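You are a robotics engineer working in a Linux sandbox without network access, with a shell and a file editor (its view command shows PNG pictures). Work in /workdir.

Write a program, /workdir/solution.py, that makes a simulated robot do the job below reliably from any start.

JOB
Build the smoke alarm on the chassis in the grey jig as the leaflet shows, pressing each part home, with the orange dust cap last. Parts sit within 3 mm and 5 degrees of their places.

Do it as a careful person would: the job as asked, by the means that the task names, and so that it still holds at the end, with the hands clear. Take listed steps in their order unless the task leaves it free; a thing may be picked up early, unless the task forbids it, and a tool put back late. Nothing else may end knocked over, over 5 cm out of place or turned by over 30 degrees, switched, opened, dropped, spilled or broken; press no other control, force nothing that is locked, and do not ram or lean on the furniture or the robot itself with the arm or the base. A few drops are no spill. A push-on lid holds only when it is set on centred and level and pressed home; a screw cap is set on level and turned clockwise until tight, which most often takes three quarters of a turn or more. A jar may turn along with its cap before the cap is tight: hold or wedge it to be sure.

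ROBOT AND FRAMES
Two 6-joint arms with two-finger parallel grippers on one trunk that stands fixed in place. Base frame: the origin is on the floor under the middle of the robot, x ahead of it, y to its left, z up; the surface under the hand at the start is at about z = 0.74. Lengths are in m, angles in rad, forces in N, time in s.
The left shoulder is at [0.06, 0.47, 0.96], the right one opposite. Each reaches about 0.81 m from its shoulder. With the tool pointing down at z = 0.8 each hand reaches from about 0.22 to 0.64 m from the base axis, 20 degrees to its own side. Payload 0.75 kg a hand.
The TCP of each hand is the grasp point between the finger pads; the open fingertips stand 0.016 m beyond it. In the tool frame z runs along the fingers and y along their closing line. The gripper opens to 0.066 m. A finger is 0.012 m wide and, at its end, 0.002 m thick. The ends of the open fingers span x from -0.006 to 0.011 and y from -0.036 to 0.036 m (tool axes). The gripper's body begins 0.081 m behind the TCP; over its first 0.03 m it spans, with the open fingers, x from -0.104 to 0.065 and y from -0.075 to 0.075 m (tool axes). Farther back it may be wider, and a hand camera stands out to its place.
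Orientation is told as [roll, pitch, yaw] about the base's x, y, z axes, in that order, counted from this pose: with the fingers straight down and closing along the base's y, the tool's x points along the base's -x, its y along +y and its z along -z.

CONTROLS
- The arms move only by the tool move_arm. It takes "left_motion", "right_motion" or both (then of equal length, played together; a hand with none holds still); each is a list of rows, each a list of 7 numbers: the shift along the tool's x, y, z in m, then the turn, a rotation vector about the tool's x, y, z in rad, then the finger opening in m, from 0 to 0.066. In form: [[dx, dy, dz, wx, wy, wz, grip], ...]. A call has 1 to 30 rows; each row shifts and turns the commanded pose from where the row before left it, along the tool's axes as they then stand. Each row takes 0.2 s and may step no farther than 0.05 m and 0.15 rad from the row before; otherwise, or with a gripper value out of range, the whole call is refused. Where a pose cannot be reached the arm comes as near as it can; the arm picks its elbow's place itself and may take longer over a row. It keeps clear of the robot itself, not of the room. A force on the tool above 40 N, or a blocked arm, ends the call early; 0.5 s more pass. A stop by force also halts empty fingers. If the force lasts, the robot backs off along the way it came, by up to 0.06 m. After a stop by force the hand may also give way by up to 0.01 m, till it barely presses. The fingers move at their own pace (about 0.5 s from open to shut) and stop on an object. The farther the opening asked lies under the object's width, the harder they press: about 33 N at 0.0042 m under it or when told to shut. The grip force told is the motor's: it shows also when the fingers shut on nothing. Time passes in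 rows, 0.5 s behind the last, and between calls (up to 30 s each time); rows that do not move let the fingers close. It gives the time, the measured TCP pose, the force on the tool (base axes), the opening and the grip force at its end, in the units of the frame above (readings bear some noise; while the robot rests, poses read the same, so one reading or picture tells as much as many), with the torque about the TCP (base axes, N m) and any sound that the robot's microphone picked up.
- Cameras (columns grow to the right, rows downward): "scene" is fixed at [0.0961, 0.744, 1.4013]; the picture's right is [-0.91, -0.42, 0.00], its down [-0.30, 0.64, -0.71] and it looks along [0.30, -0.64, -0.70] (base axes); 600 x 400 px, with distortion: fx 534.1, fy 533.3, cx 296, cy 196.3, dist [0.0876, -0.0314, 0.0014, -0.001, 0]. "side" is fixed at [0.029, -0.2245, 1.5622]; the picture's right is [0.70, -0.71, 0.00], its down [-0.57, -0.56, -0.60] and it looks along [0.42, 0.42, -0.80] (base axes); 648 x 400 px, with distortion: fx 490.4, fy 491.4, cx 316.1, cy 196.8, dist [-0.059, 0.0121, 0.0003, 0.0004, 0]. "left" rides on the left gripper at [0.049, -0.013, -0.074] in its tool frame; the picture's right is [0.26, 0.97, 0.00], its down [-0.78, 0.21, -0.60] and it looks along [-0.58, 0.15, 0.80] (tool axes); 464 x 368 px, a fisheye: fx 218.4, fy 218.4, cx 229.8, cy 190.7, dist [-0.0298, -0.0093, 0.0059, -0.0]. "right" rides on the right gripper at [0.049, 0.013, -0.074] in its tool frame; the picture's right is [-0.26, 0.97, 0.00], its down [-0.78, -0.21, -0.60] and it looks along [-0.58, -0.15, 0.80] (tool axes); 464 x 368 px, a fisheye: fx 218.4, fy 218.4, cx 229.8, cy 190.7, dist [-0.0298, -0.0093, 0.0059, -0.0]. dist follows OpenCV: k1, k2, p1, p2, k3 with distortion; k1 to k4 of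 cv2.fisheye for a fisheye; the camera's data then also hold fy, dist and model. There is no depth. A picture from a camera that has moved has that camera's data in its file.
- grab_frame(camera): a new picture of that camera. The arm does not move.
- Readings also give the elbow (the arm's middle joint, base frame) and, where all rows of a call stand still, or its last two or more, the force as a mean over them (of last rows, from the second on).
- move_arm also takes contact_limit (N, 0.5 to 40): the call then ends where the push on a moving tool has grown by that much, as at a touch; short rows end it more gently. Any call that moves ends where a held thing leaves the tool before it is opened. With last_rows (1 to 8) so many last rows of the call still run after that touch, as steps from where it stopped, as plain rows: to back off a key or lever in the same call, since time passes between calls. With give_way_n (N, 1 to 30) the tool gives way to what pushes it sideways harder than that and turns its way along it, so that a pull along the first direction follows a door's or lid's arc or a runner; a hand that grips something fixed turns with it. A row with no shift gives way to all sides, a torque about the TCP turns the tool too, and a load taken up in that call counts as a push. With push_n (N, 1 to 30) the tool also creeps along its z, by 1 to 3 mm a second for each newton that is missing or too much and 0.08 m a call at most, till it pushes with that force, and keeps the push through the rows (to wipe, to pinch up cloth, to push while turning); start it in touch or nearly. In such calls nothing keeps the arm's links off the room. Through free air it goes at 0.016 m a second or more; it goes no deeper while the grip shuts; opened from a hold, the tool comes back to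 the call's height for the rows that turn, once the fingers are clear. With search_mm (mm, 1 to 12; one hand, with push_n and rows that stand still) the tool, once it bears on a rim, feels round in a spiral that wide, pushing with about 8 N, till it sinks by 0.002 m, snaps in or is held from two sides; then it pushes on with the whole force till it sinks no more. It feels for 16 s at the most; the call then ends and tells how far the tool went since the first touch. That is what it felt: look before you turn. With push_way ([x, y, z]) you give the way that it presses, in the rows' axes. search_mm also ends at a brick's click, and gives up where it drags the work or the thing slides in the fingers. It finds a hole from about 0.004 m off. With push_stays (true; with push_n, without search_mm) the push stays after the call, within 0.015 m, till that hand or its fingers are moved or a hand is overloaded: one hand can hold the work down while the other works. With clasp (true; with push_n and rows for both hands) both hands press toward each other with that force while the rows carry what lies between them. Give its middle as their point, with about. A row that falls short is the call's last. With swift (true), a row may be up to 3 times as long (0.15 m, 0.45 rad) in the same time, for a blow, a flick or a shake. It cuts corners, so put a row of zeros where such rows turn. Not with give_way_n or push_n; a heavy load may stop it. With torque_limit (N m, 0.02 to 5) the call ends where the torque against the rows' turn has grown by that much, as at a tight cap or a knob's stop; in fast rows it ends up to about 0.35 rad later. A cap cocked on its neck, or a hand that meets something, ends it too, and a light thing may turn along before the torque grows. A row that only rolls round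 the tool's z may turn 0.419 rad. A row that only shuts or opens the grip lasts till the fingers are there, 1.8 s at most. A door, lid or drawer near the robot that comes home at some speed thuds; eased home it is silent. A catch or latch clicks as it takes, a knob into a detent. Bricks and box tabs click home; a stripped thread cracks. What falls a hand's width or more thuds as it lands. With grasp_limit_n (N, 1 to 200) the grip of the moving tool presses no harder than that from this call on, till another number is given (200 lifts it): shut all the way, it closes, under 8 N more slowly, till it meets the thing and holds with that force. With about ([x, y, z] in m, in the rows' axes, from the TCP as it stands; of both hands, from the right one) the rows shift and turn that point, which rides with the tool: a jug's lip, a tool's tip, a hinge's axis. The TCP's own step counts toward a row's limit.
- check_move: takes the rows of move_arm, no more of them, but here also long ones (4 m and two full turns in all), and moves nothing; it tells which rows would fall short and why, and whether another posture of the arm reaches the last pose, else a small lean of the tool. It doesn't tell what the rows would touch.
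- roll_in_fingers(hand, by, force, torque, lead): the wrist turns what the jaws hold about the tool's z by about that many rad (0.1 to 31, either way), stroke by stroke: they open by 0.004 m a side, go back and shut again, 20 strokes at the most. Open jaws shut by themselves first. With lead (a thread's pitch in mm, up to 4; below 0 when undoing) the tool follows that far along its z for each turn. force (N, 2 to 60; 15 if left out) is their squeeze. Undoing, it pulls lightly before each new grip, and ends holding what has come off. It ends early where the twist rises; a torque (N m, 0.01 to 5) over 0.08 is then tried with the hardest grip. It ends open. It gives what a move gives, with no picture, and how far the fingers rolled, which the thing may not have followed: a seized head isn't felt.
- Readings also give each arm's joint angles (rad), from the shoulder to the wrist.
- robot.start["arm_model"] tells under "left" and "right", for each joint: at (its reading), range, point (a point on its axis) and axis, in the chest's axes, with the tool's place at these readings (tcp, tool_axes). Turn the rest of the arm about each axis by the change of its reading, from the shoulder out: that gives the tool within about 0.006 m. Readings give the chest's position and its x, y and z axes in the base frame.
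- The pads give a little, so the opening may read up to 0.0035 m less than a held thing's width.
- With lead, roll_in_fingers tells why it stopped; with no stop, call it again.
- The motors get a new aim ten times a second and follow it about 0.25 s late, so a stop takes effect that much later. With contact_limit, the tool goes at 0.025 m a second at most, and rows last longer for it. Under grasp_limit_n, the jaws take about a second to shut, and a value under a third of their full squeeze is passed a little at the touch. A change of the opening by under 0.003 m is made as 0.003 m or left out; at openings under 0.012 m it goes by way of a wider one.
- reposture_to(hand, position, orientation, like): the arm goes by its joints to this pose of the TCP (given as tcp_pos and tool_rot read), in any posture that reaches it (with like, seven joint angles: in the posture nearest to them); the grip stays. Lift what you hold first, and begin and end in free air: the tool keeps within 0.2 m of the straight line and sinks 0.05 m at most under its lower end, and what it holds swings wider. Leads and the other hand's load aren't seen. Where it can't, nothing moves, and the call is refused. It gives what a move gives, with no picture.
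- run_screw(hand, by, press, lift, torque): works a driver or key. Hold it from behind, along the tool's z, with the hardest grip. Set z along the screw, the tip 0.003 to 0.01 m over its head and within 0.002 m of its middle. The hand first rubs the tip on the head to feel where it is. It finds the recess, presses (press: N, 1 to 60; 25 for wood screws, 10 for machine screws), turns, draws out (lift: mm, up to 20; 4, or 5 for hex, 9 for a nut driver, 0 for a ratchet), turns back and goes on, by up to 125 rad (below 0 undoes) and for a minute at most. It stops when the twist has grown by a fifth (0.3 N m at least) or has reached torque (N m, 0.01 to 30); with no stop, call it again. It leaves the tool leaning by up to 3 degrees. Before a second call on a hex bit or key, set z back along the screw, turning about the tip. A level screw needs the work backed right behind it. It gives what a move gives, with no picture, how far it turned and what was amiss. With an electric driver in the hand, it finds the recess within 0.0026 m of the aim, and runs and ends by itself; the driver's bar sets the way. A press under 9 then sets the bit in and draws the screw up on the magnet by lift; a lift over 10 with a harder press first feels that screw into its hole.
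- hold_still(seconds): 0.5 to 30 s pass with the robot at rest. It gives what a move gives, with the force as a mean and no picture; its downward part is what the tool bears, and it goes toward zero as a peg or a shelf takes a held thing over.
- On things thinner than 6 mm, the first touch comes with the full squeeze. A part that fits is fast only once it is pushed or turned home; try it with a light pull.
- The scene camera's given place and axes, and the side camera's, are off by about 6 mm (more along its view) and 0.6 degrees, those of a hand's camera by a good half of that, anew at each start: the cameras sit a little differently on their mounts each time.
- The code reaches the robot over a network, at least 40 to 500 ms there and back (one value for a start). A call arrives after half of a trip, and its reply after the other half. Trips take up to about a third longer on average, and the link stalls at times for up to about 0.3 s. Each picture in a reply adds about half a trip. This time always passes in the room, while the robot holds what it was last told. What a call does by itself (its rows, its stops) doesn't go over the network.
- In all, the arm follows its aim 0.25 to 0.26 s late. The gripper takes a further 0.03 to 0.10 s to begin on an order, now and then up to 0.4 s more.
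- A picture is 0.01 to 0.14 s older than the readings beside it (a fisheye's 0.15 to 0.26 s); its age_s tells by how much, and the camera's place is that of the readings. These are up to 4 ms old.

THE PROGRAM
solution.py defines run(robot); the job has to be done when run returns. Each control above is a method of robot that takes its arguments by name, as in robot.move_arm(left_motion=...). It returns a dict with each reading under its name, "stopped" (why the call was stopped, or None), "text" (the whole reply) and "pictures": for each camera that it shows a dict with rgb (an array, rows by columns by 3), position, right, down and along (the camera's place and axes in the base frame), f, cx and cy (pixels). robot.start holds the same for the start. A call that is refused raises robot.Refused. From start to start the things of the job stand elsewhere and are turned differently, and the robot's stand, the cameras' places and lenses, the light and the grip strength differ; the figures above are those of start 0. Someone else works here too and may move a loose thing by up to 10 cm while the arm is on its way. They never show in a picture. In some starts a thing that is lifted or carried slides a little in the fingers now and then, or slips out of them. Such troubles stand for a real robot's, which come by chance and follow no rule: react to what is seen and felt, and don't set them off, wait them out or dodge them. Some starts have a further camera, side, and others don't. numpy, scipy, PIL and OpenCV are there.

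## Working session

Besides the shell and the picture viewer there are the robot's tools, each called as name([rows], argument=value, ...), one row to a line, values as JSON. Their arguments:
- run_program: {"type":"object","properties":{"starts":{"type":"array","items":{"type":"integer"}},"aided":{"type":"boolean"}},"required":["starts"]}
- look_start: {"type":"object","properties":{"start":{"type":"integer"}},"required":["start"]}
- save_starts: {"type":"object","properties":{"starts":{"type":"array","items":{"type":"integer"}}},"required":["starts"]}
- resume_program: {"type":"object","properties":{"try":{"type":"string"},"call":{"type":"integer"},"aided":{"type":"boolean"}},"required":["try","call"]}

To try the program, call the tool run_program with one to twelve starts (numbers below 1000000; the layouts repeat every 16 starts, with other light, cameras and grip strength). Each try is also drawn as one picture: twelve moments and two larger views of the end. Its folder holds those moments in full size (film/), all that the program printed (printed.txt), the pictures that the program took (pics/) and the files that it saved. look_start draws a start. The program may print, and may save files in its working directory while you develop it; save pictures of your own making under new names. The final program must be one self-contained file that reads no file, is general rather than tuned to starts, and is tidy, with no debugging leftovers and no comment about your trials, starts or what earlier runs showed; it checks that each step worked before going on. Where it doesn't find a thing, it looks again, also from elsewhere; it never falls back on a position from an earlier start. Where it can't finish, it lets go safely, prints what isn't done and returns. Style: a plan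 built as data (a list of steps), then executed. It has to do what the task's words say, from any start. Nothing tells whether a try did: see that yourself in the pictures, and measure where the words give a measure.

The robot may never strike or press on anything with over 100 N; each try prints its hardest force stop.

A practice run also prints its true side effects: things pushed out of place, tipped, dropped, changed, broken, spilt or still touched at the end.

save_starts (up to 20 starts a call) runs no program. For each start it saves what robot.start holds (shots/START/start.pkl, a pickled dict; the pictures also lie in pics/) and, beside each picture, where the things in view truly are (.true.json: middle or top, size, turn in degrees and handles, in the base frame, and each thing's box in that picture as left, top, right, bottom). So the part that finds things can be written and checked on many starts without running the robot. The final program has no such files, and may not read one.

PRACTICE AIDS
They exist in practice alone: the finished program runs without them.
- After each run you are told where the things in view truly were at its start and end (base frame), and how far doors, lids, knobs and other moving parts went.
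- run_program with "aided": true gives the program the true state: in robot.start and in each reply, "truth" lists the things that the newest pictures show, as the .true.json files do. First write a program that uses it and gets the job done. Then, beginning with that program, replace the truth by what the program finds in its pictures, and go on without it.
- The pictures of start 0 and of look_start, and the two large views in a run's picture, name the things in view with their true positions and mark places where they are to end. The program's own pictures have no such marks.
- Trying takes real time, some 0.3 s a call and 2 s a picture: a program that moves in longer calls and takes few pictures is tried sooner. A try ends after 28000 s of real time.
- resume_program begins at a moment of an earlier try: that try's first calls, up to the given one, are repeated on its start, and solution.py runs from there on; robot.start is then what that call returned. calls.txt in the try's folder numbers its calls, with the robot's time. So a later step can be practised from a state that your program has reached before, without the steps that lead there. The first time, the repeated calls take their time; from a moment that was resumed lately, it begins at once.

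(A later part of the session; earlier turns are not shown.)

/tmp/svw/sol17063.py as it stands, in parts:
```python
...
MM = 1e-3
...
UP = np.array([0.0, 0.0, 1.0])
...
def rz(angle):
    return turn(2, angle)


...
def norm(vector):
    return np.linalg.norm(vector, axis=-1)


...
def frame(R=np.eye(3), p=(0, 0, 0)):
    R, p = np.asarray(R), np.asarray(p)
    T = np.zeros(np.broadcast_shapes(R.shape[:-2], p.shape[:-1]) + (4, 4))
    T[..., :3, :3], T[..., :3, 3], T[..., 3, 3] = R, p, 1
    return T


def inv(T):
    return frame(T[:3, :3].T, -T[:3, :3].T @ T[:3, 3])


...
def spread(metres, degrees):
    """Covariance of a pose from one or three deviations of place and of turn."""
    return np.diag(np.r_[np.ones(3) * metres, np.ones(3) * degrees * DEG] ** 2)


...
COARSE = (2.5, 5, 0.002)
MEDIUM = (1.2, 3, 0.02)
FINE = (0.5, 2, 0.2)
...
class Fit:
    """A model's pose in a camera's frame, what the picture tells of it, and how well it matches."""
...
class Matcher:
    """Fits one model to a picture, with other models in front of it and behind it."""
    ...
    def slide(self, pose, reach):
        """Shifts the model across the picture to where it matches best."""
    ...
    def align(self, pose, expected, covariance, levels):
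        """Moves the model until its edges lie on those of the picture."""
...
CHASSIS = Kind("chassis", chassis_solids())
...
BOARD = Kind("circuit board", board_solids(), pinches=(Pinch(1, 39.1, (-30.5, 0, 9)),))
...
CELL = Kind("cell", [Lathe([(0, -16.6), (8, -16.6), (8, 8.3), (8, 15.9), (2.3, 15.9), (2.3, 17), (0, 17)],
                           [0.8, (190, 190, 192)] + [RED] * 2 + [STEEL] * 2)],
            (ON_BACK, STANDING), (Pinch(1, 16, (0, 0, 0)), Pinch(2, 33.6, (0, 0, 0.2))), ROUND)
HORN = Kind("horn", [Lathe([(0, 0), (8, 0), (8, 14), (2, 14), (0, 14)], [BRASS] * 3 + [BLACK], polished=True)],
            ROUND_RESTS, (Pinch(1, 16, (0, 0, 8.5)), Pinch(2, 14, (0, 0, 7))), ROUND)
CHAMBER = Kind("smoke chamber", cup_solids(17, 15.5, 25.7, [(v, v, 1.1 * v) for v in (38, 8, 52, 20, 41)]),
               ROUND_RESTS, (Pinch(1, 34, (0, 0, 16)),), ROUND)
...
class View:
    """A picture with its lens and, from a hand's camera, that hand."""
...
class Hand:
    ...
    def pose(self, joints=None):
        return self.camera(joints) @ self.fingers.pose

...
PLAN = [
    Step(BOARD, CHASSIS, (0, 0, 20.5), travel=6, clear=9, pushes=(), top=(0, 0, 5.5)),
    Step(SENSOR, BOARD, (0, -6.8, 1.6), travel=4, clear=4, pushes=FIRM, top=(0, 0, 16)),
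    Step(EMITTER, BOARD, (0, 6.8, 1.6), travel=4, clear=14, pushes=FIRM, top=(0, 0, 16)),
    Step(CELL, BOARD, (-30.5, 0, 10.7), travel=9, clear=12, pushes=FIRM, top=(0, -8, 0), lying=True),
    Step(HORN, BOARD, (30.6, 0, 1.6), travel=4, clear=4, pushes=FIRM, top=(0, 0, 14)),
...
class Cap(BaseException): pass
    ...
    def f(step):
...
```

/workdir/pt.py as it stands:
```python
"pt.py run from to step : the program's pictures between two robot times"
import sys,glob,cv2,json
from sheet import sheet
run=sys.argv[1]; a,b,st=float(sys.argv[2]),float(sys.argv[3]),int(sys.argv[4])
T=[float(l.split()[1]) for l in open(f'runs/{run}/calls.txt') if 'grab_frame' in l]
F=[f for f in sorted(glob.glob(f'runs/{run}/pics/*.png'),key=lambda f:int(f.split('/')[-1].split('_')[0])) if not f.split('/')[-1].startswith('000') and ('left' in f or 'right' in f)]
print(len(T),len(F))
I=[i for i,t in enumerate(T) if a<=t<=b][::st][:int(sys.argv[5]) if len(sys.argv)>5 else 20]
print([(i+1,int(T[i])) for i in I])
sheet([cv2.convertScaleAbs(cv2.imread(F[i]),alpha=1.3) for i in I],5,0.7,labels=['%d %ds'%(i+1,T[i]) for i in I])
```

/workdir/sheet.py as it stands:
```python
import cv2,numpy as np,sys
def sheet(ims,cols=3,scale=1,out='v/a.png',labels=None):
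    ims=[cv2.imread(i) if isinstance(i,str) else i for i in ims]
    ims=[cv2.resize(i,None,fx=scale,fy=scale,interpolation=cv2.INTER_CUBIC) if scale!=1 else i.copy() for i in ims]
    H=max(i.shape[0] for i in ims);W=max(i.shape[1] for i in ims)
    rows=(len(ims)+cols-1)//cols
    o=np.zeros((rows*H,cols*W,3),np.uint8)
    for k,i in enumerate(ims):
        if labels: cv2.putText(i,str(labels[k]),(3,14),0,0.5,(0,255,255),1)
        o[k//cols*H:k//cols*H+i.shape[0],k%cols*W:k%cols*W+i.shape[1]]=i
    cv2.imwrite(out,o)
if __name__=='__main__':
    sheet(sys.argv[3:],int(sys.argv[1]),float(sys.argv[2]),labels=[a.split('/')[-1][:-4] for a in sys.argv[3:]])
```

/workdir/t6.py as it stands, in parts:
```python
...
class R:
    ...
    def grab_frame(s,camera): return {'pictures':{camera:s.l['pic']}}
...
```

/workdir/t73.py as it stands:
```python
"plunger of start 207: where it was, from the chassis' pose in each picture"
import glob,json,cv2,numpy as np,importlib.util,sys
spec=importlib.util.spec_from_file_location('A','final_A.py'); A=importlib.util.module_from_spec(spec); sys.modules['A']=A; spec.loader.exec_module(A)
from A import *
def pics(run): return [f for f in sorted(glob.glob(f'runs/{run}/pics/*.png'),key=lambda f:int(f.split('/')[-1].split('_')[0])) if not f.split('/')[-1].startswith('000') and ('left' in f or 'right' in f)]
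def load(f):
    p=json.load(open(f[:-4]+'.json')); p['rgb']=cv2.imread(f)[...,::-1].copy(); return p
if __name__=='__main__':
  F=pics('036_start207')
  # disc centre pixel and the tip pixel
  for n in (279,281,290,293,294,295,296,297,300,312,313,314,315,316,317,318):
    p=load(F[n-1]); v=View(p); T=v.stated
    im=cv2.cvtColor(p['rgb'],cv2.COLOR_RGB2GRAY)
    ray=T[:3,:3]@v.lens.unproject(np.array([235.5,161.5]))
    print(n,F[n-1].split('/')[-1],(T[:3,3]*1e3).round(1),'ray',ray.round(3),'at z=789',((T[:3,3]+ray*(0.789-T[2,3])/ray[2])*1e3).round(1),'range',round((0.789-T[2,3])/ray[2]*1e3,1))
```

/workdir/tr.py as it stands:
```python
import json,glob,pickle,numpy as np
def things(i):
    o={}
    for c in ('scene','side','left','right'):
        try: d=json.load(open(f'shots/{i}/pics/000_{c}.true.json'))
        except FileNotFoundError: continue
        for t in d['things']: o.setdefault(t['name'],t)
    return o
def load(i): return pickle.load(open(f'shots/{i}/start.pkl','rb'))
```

View /workdir/v/a.png

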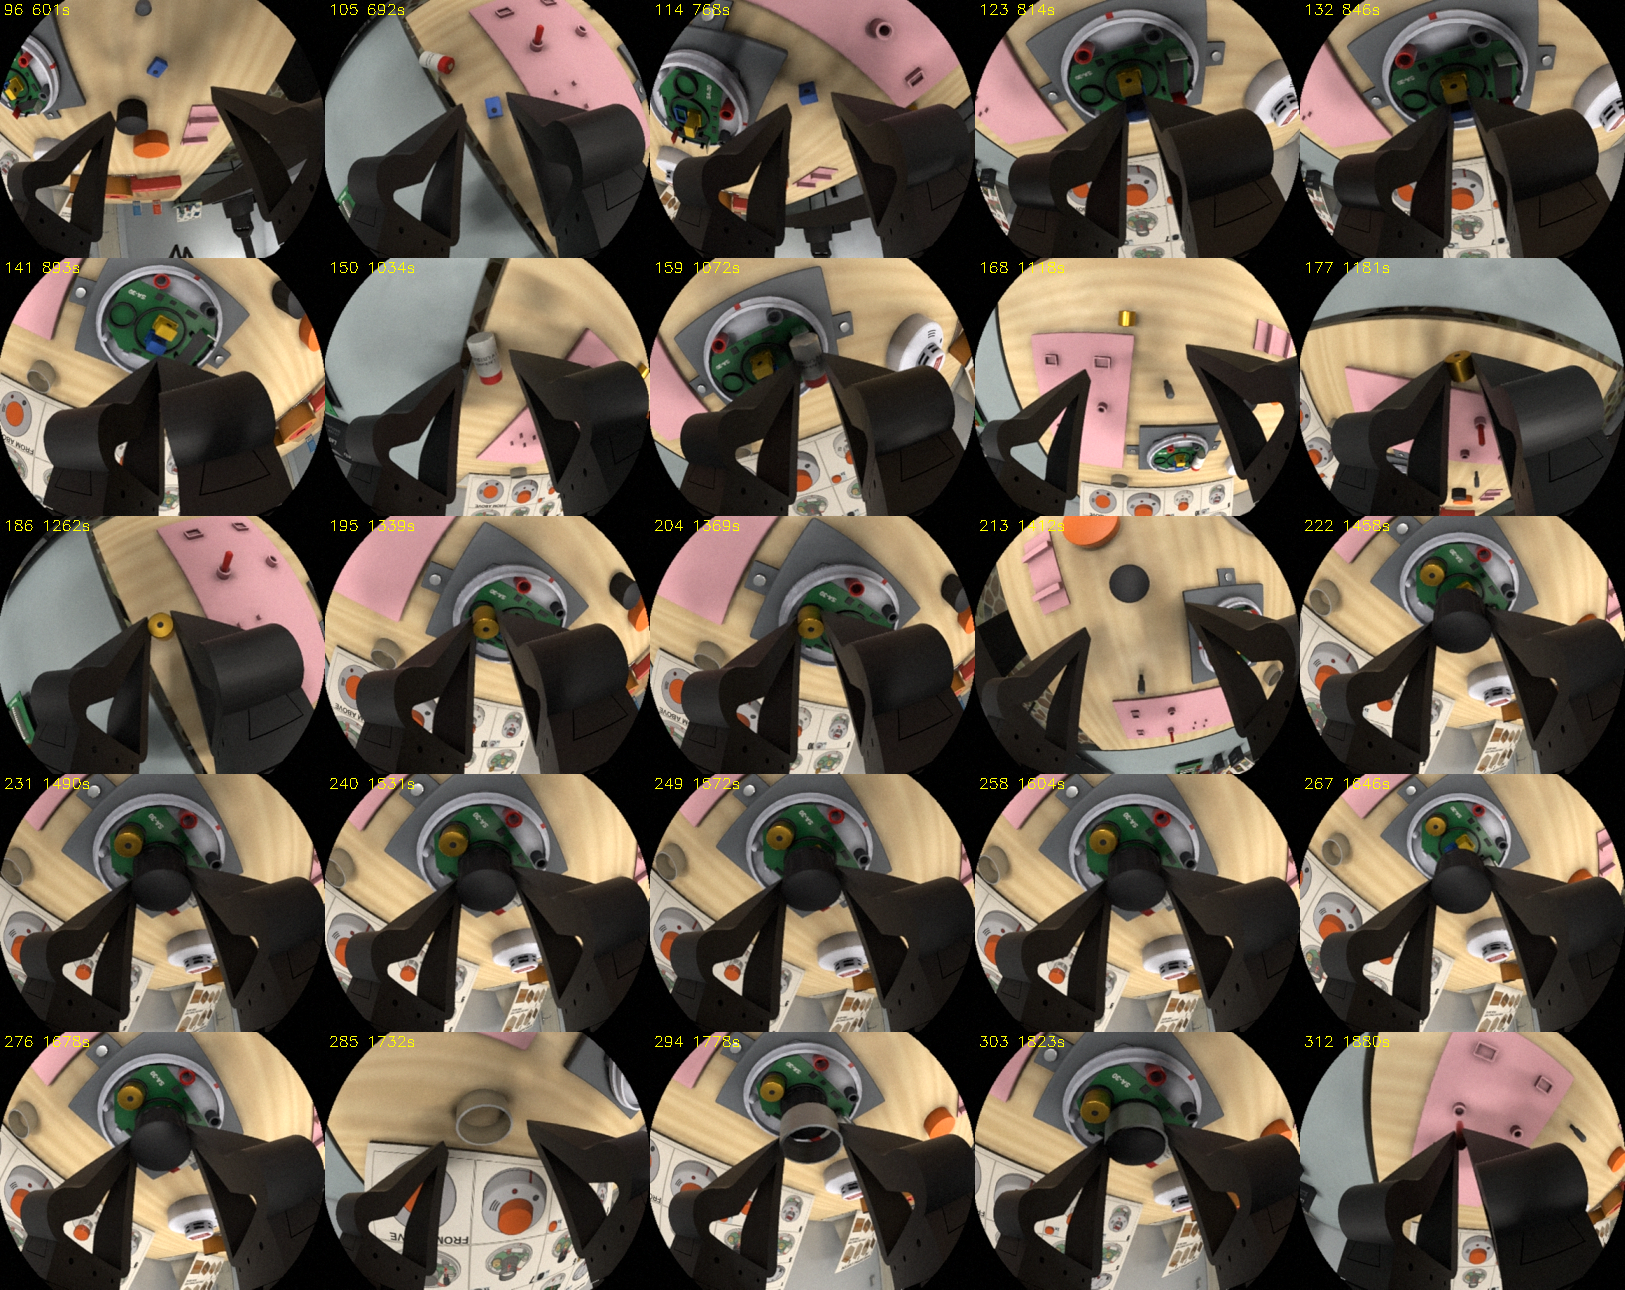

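```bash
cd /workdir && cat > t85.py <<'E'
"cell pose against the board, in late pictures"
from t73 import *
import tr
from sheet import sheet
ims=[];labs=[]
def fitted(view,thing_solids,mid,pose,others,cov,stages,margin=14,axis=None):
    M=Matcher(view,thing_solids,mid,pose,others,margin,axis)
    return M.align(pose,pose,cov,stages) if M.visible else Fit(pose)
seat=[s.seat for s in PLAN]
for run in sys.argv[1:]:
    lay=int(run.split('start')[1])%16
    t=tr.things(lay).get('alarm chassis',dict(centre=[.47,.09,.758],yaw=-90)); c=t['centre']
    T=[float(l.split()[1]) for l in open(f'runs/{run}/calls.txt') if 'grab_frame' in l]
    F=pics(run); out=[]
    for i in range(len(F)-135,len(F)-38):
        p=json.load(open(F[i][:-4]+'.json')); d=np.array([c[0],c[1],.77])-np.array(p['position'])
        if norm(d)>0.2 or d@p['along']/norm(d)<0.7: continue
        if out and i-out[-1][0]<3: continue
        view=View(load(F[i])); pose=inv(view.stated)@frame(rz(-np.pi/2),(c[0],c[1],.74))
        def inner(pose):
            B=pose@seat[0]
            return [(BOARD.solids,B),(HORN.solids,B@seat[4]),(CHAMBER.solids,B@seat[5])],B@seat[3]
        o,cell=inner(pose)
        M=Matcher(view,CHASSIS.solids,CHASSIS.middle,pose,o,70,None); pose,s=M.slide(pose,45)
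        for cov,st in((spread(8*MM,4),[COARSE,COARSE,MEDIUM]),(spread(3*MM,2),[COARSE,MEDIUM,FINE]),(spread(MM,1),[MEDIUM,FINE])):
            o,cell=inner(pose); f=fitted(view,CHASSIS.solids,CHASSIS.middle,pose,o+[(CELL.solids,cell)],cov,st,24); pose=f.pose
        if f.edges<0.55: continue
        o,cell=inner(pose)
        g=fitted(view,CELL.solids,CELL.middle,cell,o+[(CHASSIS.solids,pose)],spread([2*MM,2*MM,1*MM],8),[MEDIUM,FINE,FINE],14,UP)
        if g.edges<0.55: continue
        rel=inv(pose)@g.pose; ref=inv(pose)@cell
        out.append((i,T[i],f.edges,g.edges,*((rel[:3,3]-ref[:3,3])/MM),np.degrees(np.arctan2(rel[0,2],rel[1,2])),np.degrees(np.arcsin(rel[2,2]))))
    np.set_printoptions(precision=1,suppress=True,linewidth=150)
    out=np.array(out); print(run,len(out),'median shift mm, yaw, pitch',np.median(out[:,4:],0) if len(out) else None,'sd',out[:,4:].std(0) if len(out) else None,flush=True)
E
(timeout 400 python t85.py 038_start216 038_start218 > o1.txt 2>&1 & timeout 400 python t85.py 038_start217 038_start212 > o2.txt 2>&1; wait); cat o1.txt o2.txt; python pt.py 038_start216 1055 1125 1 15
```

```text
038_start216 8 median shift mm, yaw, pitch [-0.5 -0.3  0.9 -0.   4. ] sd [2.1 1.8 0.6 6.5 2.1]
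038_start218 16 median shift mm, yaw, pitch [-0.2 -0.3  0.3 -0.4  0.8] sd [0.4 0.5 0.7 0.7 1.4]
038_start217 10 median shift mm, yaw, pitch [0.1 0.6 0.5 2.9 0.3] sd [1.8 3.  1.7 5.  6. ]
038_start212 10 median shift mm, yaw, pitch [ 0.1 -0.7  0.7 -0.7  0.5] sd [0.4 0.4 1.  3.6 3.6]
412 412
[(154, 1055), (155, 1058), (156, 1061), (157, 1065), (158, 1068), (159, 1072), (160, 1076), (161, 1079), (162, 1083), (163, 1086), (164, 1090), (165, 1093), (166, 1097), (167, 1109), (168, 1118)]
```

View /workdir/v/a.png

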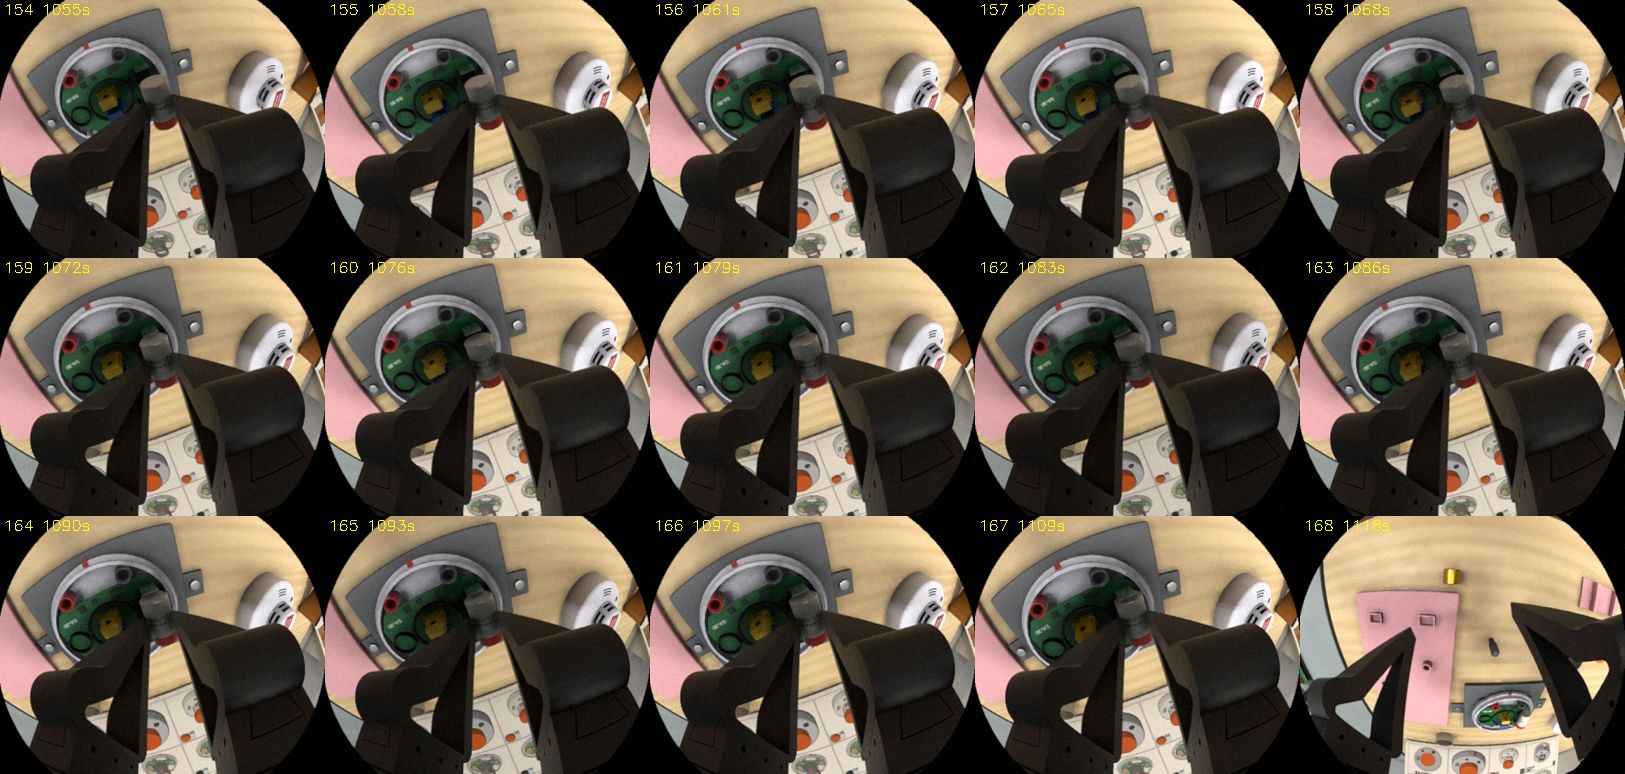

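```bash
cd /workdir && cat > t86.py <<'E'
"searches after the survey: pictures taken from high up"
from t73 import *
for d in sorted(glob.glob('runs/038_*')):
    run=d[5:]; T=[float(l.split()[1]) for l in open(f'{d}/calls.txt') if 'grab_frame' in l]; F=pics(run)
    Z=[json.load(open(f[:-4]+'.json'))['position'][2] for f in F]
    runs=[]; 
    for i in range(27,len(F)-2):
        if min(Z[i:i+3])>0.925 and (not runs or i-runs[-1][0]>4): runs.append((i,int(T[i])))
    print(run,len(F),'searches at',runs)
E
python t86.py; awk '$2>=1105 && $2<=1120' runs/038_start216/calls.txt; python pt.py 038_start216 845 1040 1 25
```

```text
038_start212 381 searches at []
038_start213 331 searches at []
038_start214 387 searches at [(284, 1623), (289, 1641), (294, 1663)]
038_start215 353 searches at [(308, 1543)]
038_start216 412 searches at [(372, 2265)]
038_start217 373 searches at []
038_start218 345 searches at [(315, 1534), (341, 1647)]
038_start219 314 searches at [(265, 1106), (286, 1164)]
038_start220 366 searches at []
038_start221 334 searches at []
038_start222 351 searches at []
038_start223 321 searches at [(272, 1510)]
688 1105.8 s move_arm
689 1107.1 s move_arm
690 1108.6 s move_arm
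691 1109.0 s grab_frame
692 1111.1 s move_arm
693 1112.6 s move_arm
694 1114.5 s move_arm
695 1117.7 s move_arm
696 1118.1 s grab_frame
412 412
[(132, 846), (133, 849), (134, 852), (135, 856), (136, 858), (137, 863), (138, 878), (139, 886), (140, 890), (141, 893), (142, 949), (143, 954), (144, 958), (145, 961), (146, 1009), (147, 1016), (148, 1022), (149, 1024), (150, 1034)]
```

View /workdir/v/a.png

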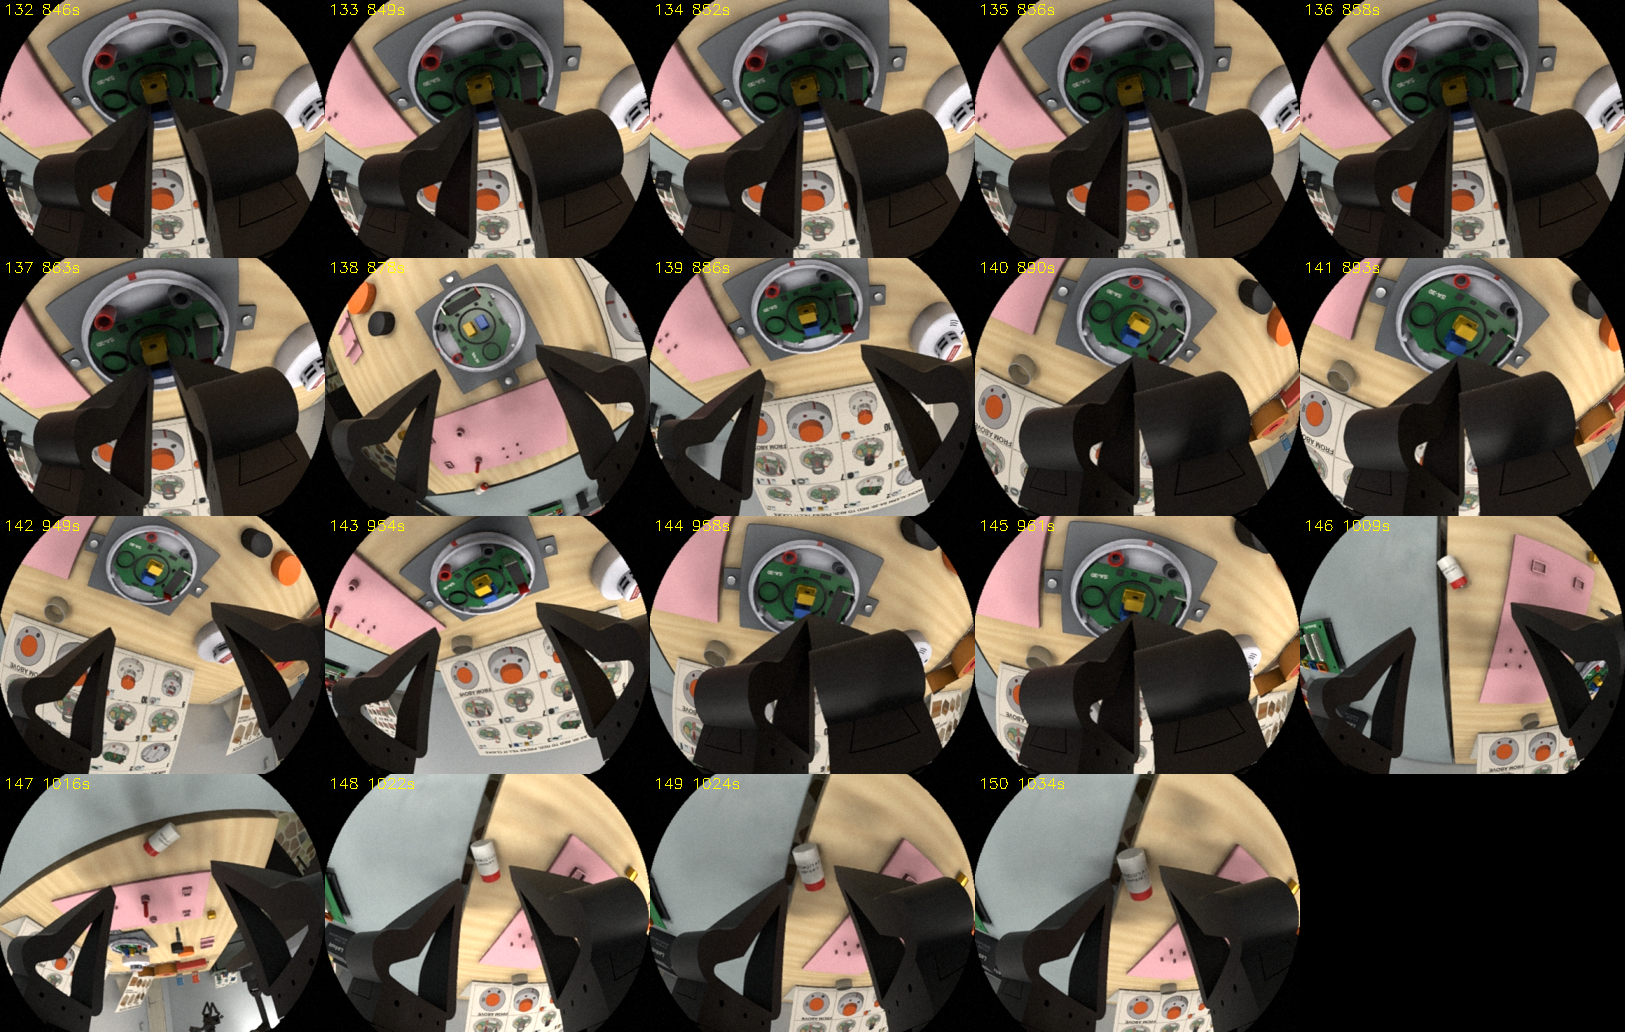

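```bash
cd /workdir && python pt.py 038_start214 1540 1800 2 25
```

```text
387 387
[(270, 1542), (272, 1548), (274, 1554), (276, 1560), (278, 1576), (280, 1596), (282, 1610), (284, 1619), (286, 1627), (288, 1633), (290, 1641), (292, 1650), (294, 1656), (296, 1666), (298, 1673), (300, 1684), (302, 1692), (304, 1709), (306, 1716), (308, 1721), (310, 1726), (312, 1733), (314, 1739), (316, 1744), (318, 1750)]
```

View /workdir/v/a.png

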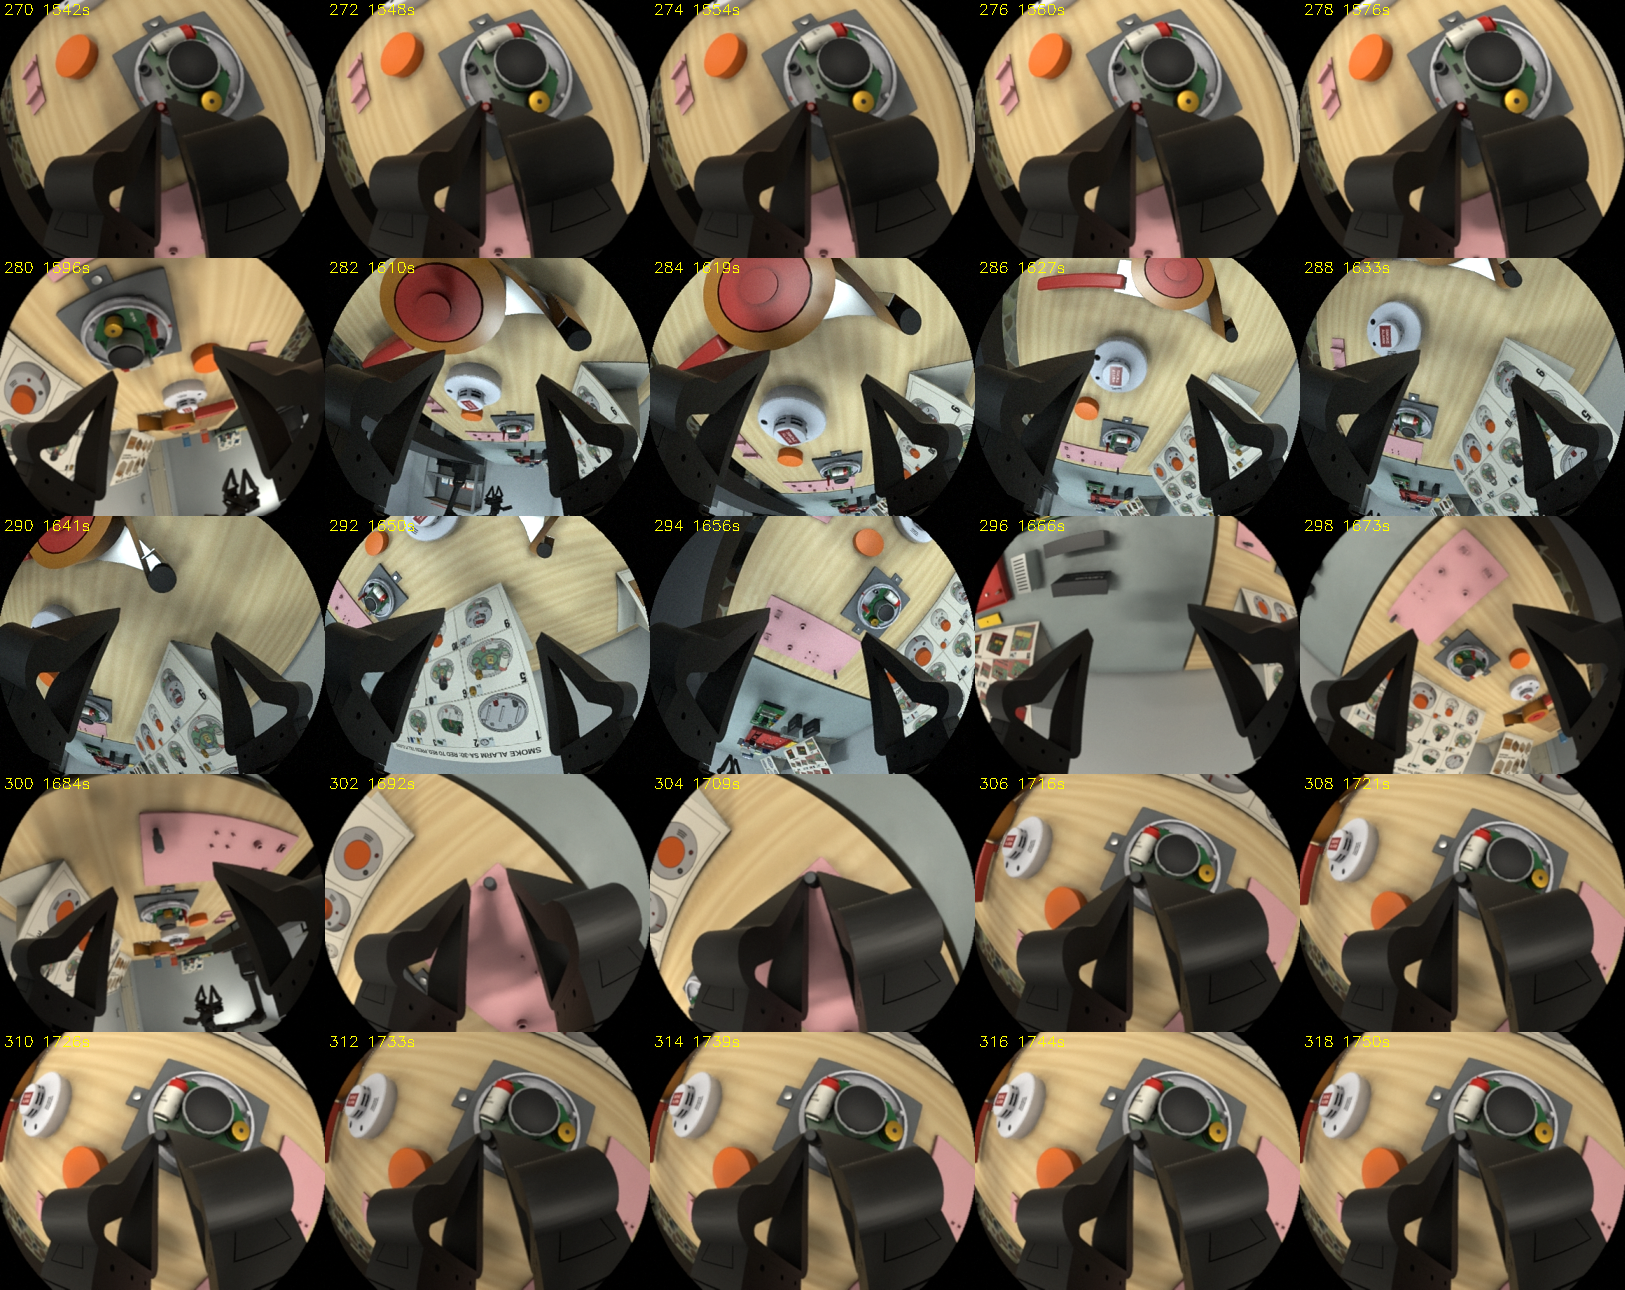

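```bash
cd /workdir && cmp solution.py final_B.py && cat > solution.py <<'E'
def run(robot):
    for reply in (robot.start, robot.grab_frame(camera="scene")):
        for t in reply.get("truth") or []:
            if t["name"] in ("lithium cell", "small circuit board", "blue light emitter", "yellow light sensor"):
                print(t)
E
```

```text
(no output)
```

resume_program(try="038_start216", call=696, aided=true)

```text
start 216: the program ran to its end; ended at 1119 s after 1 calls; force stops 1, the hardest at 46 N; side effects: none; picture: runs/039_start216/film.png
truly, at the start (base frame, m): insect screen middle [0.632, -0.162, 0.749], turned 74.0 degrees; test plunger middle [0.397, -0.093, 0.756], turned -58.0 degrees; red light pipe middle [0.422, -0.229, 0.761], turned 84.0 degrees; small circuit board middle [0.307, -0.042, 0.747], turned -97.0 degrees; blue light emitter middle [0.387, -0.035, 0.744], turned 148.0 degrees; yellow light sensor middle [0.299, -0.206, 0.744], turned 99.0 degrees; lithium cell middle [0.38, -0.313, 0.748], turned 89.0 degrees; brass horn middle [0.326, -0.135, 0.748], turned 85.0 degrees; smoke chamber middle [0.414, 0.023, 0.753], turned 180.0 degrees; alarm cover middle [0.576, 0.119, 0.764], turned 178.0 degrees; orange dust cap middle [0.395, 0.096, 0.75], turned -74.0 degrees; pink board rest middle [0.325, 0.07, 0.747], turned -90.0 degrees; alarm chassis middle [0.52, -0.06, 0.758], turned -90.0 degrees; pink parts holder middle [0.455, -0.202, 0.747], turned -96.0 degrees; red tape gun middle [0.473, 0.312, 0.769], turned 5.0 degrees
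truly, at the end (base frame, m): insect screen middle [0.632, -0.162, 0.749], turned 74.0 degrees; test plunger middle [0.397, -0.093, 0.756], turned -58.0 degrees; red light pipe middle [0.422, -0.229, 0.761], turned 84.0 degrees; small circuit board middle [0.52, -0.059, 0.767], turned -89.0 degrees; blue light emitter middle [0.527, -0.059, 0.77], turned 90.0 degrees; yellow light sensor middle [0.514, -0.06, 0.77], turned -89.0 degrees; lithium cell middle [0.52, -0.028, 0.772], turned 77.0 degrees; brass horn middle [0.326, -0.135, 0.748], turned 85.0 degrees; smoke chamber middle [0.414, 0.023, 0.753], turned 180.0 degrees; alarm cover middle [0.576, 0.119, 0.764], turned 178.0 degrees; orange dust cap middle [0.395, 0.096, 0.75], turned -74.0 degrees; pink parts holder middle [0.455, -0.202, 0.747], turned -96.0 degrees; alarm chassis middle [0.52, -0.059, 0.758], turned -90.0 degrees; pink board rest middle [0.325, 0.07, 0.747], turned -90.0 degrees; brown shipping carton right bottom flap middle [0.337, 0.54, 0.745], turned to -0.0 degrees (shut 90.0, open 0.0); red tape gun middle [0.473, 0.312, 0.769], turned 5.0 degrees
truly, parts that move: brown shipping carton right bottom flap turns from 90 (shut) to 0 (open) degrees: -0 at the start, -0 to -0 on the way, -0 at the end; brown shipping carton back bottom flap turns from 90 (shut) to 0 (open) degrees: 0 at the start, 0 to 0 on the way, 0 at the end; brown shipping carton right wall turns from 90 (shut) to 0 (open) degrees: 2 at the start, 2 to 2 on the way, 2 at the end; brown shipping carton back wall turns from 90 (shut) to 0 (open) degrees: 178 at the start, 178 to 178 on the way, 178 at the end; brown shipping carton right top flap turns from 90 (shut) to 0 (open) degrees: -0 at the start, -0 to -0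 on the way, -0 at the end; brown shipping carton back top flap turns from 90 (shut) to 0 (open) degrees: 0 at the start, 0 to 0 on the way, 0 at the end
{'name': 'small circuit board', 'centre': [0.52, -0.059, 0.767], 'size': [0.082, 0.055, 0.015], 'yaw': -89.0, 'tilt': 0, 'foot_top_z': [0.76, 0.775]}
{'name': 'blue light emitter', 'centre': [0.527, -0.059, 0.77], 'size': [0.012, 0.008, 0.016], 'yaw': 90.0, 'tilt': 0, 'foot_top_z': [0.762, 0.778]}
{'name': 'yellow light sensor', 'centre': [0.514, -0.06, 0.77], 'size': [0.012, 0.008, 0.016], 'yaw': -89.0, 'tilt': 0, 'foot_top_z': [0.762, 0.778]}
{'name': 'lithium cell', 'centre': [0.52, -0.028, 0.772], 'size': [0.016, 0.034, 0.016], 'yaw': 77.0, 'tilt': 108, 'foot_top_z': [0.76, 0.783]}
{'name': 'small circuit board', 'centre': [0.52, -0.059, 0.767], 'size': [0.082, 0.055, 0.015], 'yaw': -89.0, 'tilt': 0, 'foot_top_z': [0.76, 0.775]}
{'name': 'blue light emitter', 'centre': [0.527, -0.059, 0.77], 'size': [0.012, 0.008, 0.016], 'yaw': 90.0, 'tilt': 0, 'foot_top_z': [0.762, 0.778]}
{'name': 'yellow light sensor', 'centre': [0.514, -0.06, 0.77], 'size': [0.012, 0.008, 0.016], 'yaw': -89.0, 'tilt': 0, 'foot_top_z': [0.762, 0.778]}
{'name': 'lithium cell', 'centre': [0.52, -0.028, 0.772], 'size': [0.016, 0.034, 0.016], 'yaw': 77.0, 'tilt': 108, 'foot_top_z': [0.76, 0.783]}
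```

```bash
cd /workdir && cp final_B.py solution.py && cmp solution.py runs/038_start216/solution.py && echo restored
```

```text
restored
```

```bash
cd /workdir && cat > t87.py <<'E'
from t73 import *
from sheet import sheet
ims=[];labs=[]
for s,i in((215,308),(216,372),(218,315),(218,341),(219,265),(219,286),(223,272)):
    F=pics(f'038_start{s}')
    for k in(-3,-1,1,3,5):
        ims.append(cv2.imread(F[min(i+k,len(F)-1)])); labs.append(f'{s} {i+k}')
sheet(ims,5,0.5,labels=labs)
E
python t87.py; cmp solution.py runs/038_start223/solution.py && echo same; grep -n -E "open\(|pickle|imwrite|imread|truth|# dev|print\(" solution.py; wc -l solution.py
```

```text
same
2424:        print(f"Stopped, because {reason}. Not fitted:", ", ".join(p.name for p in fitter.parts if not p.fitted))
2425 solution.py
```

View /workdir/v/a.png

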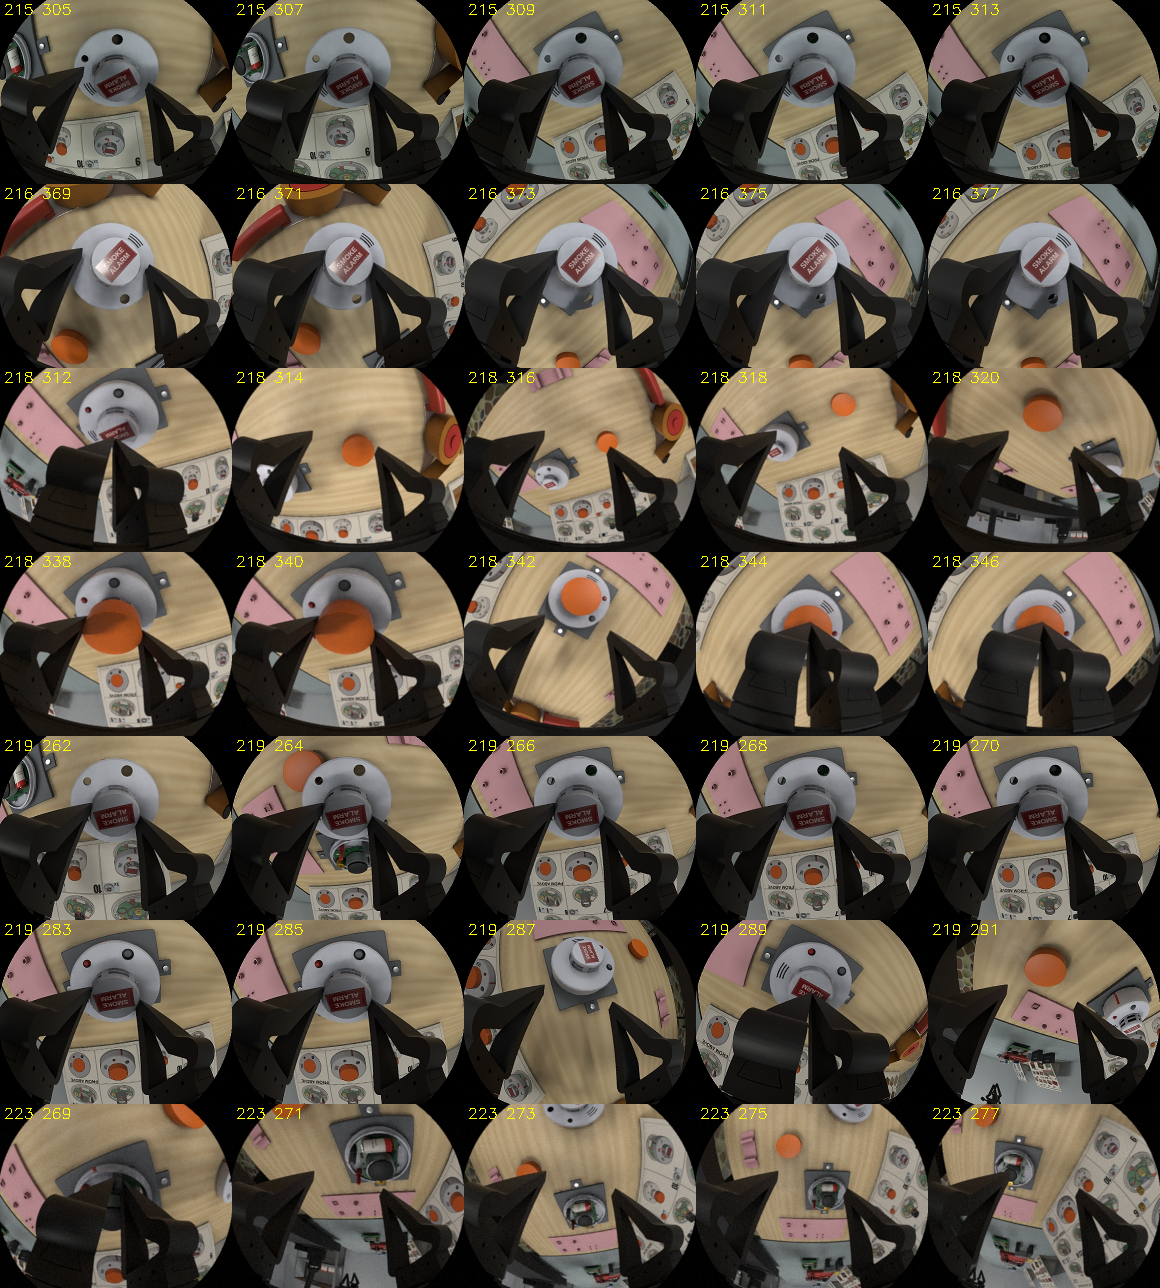

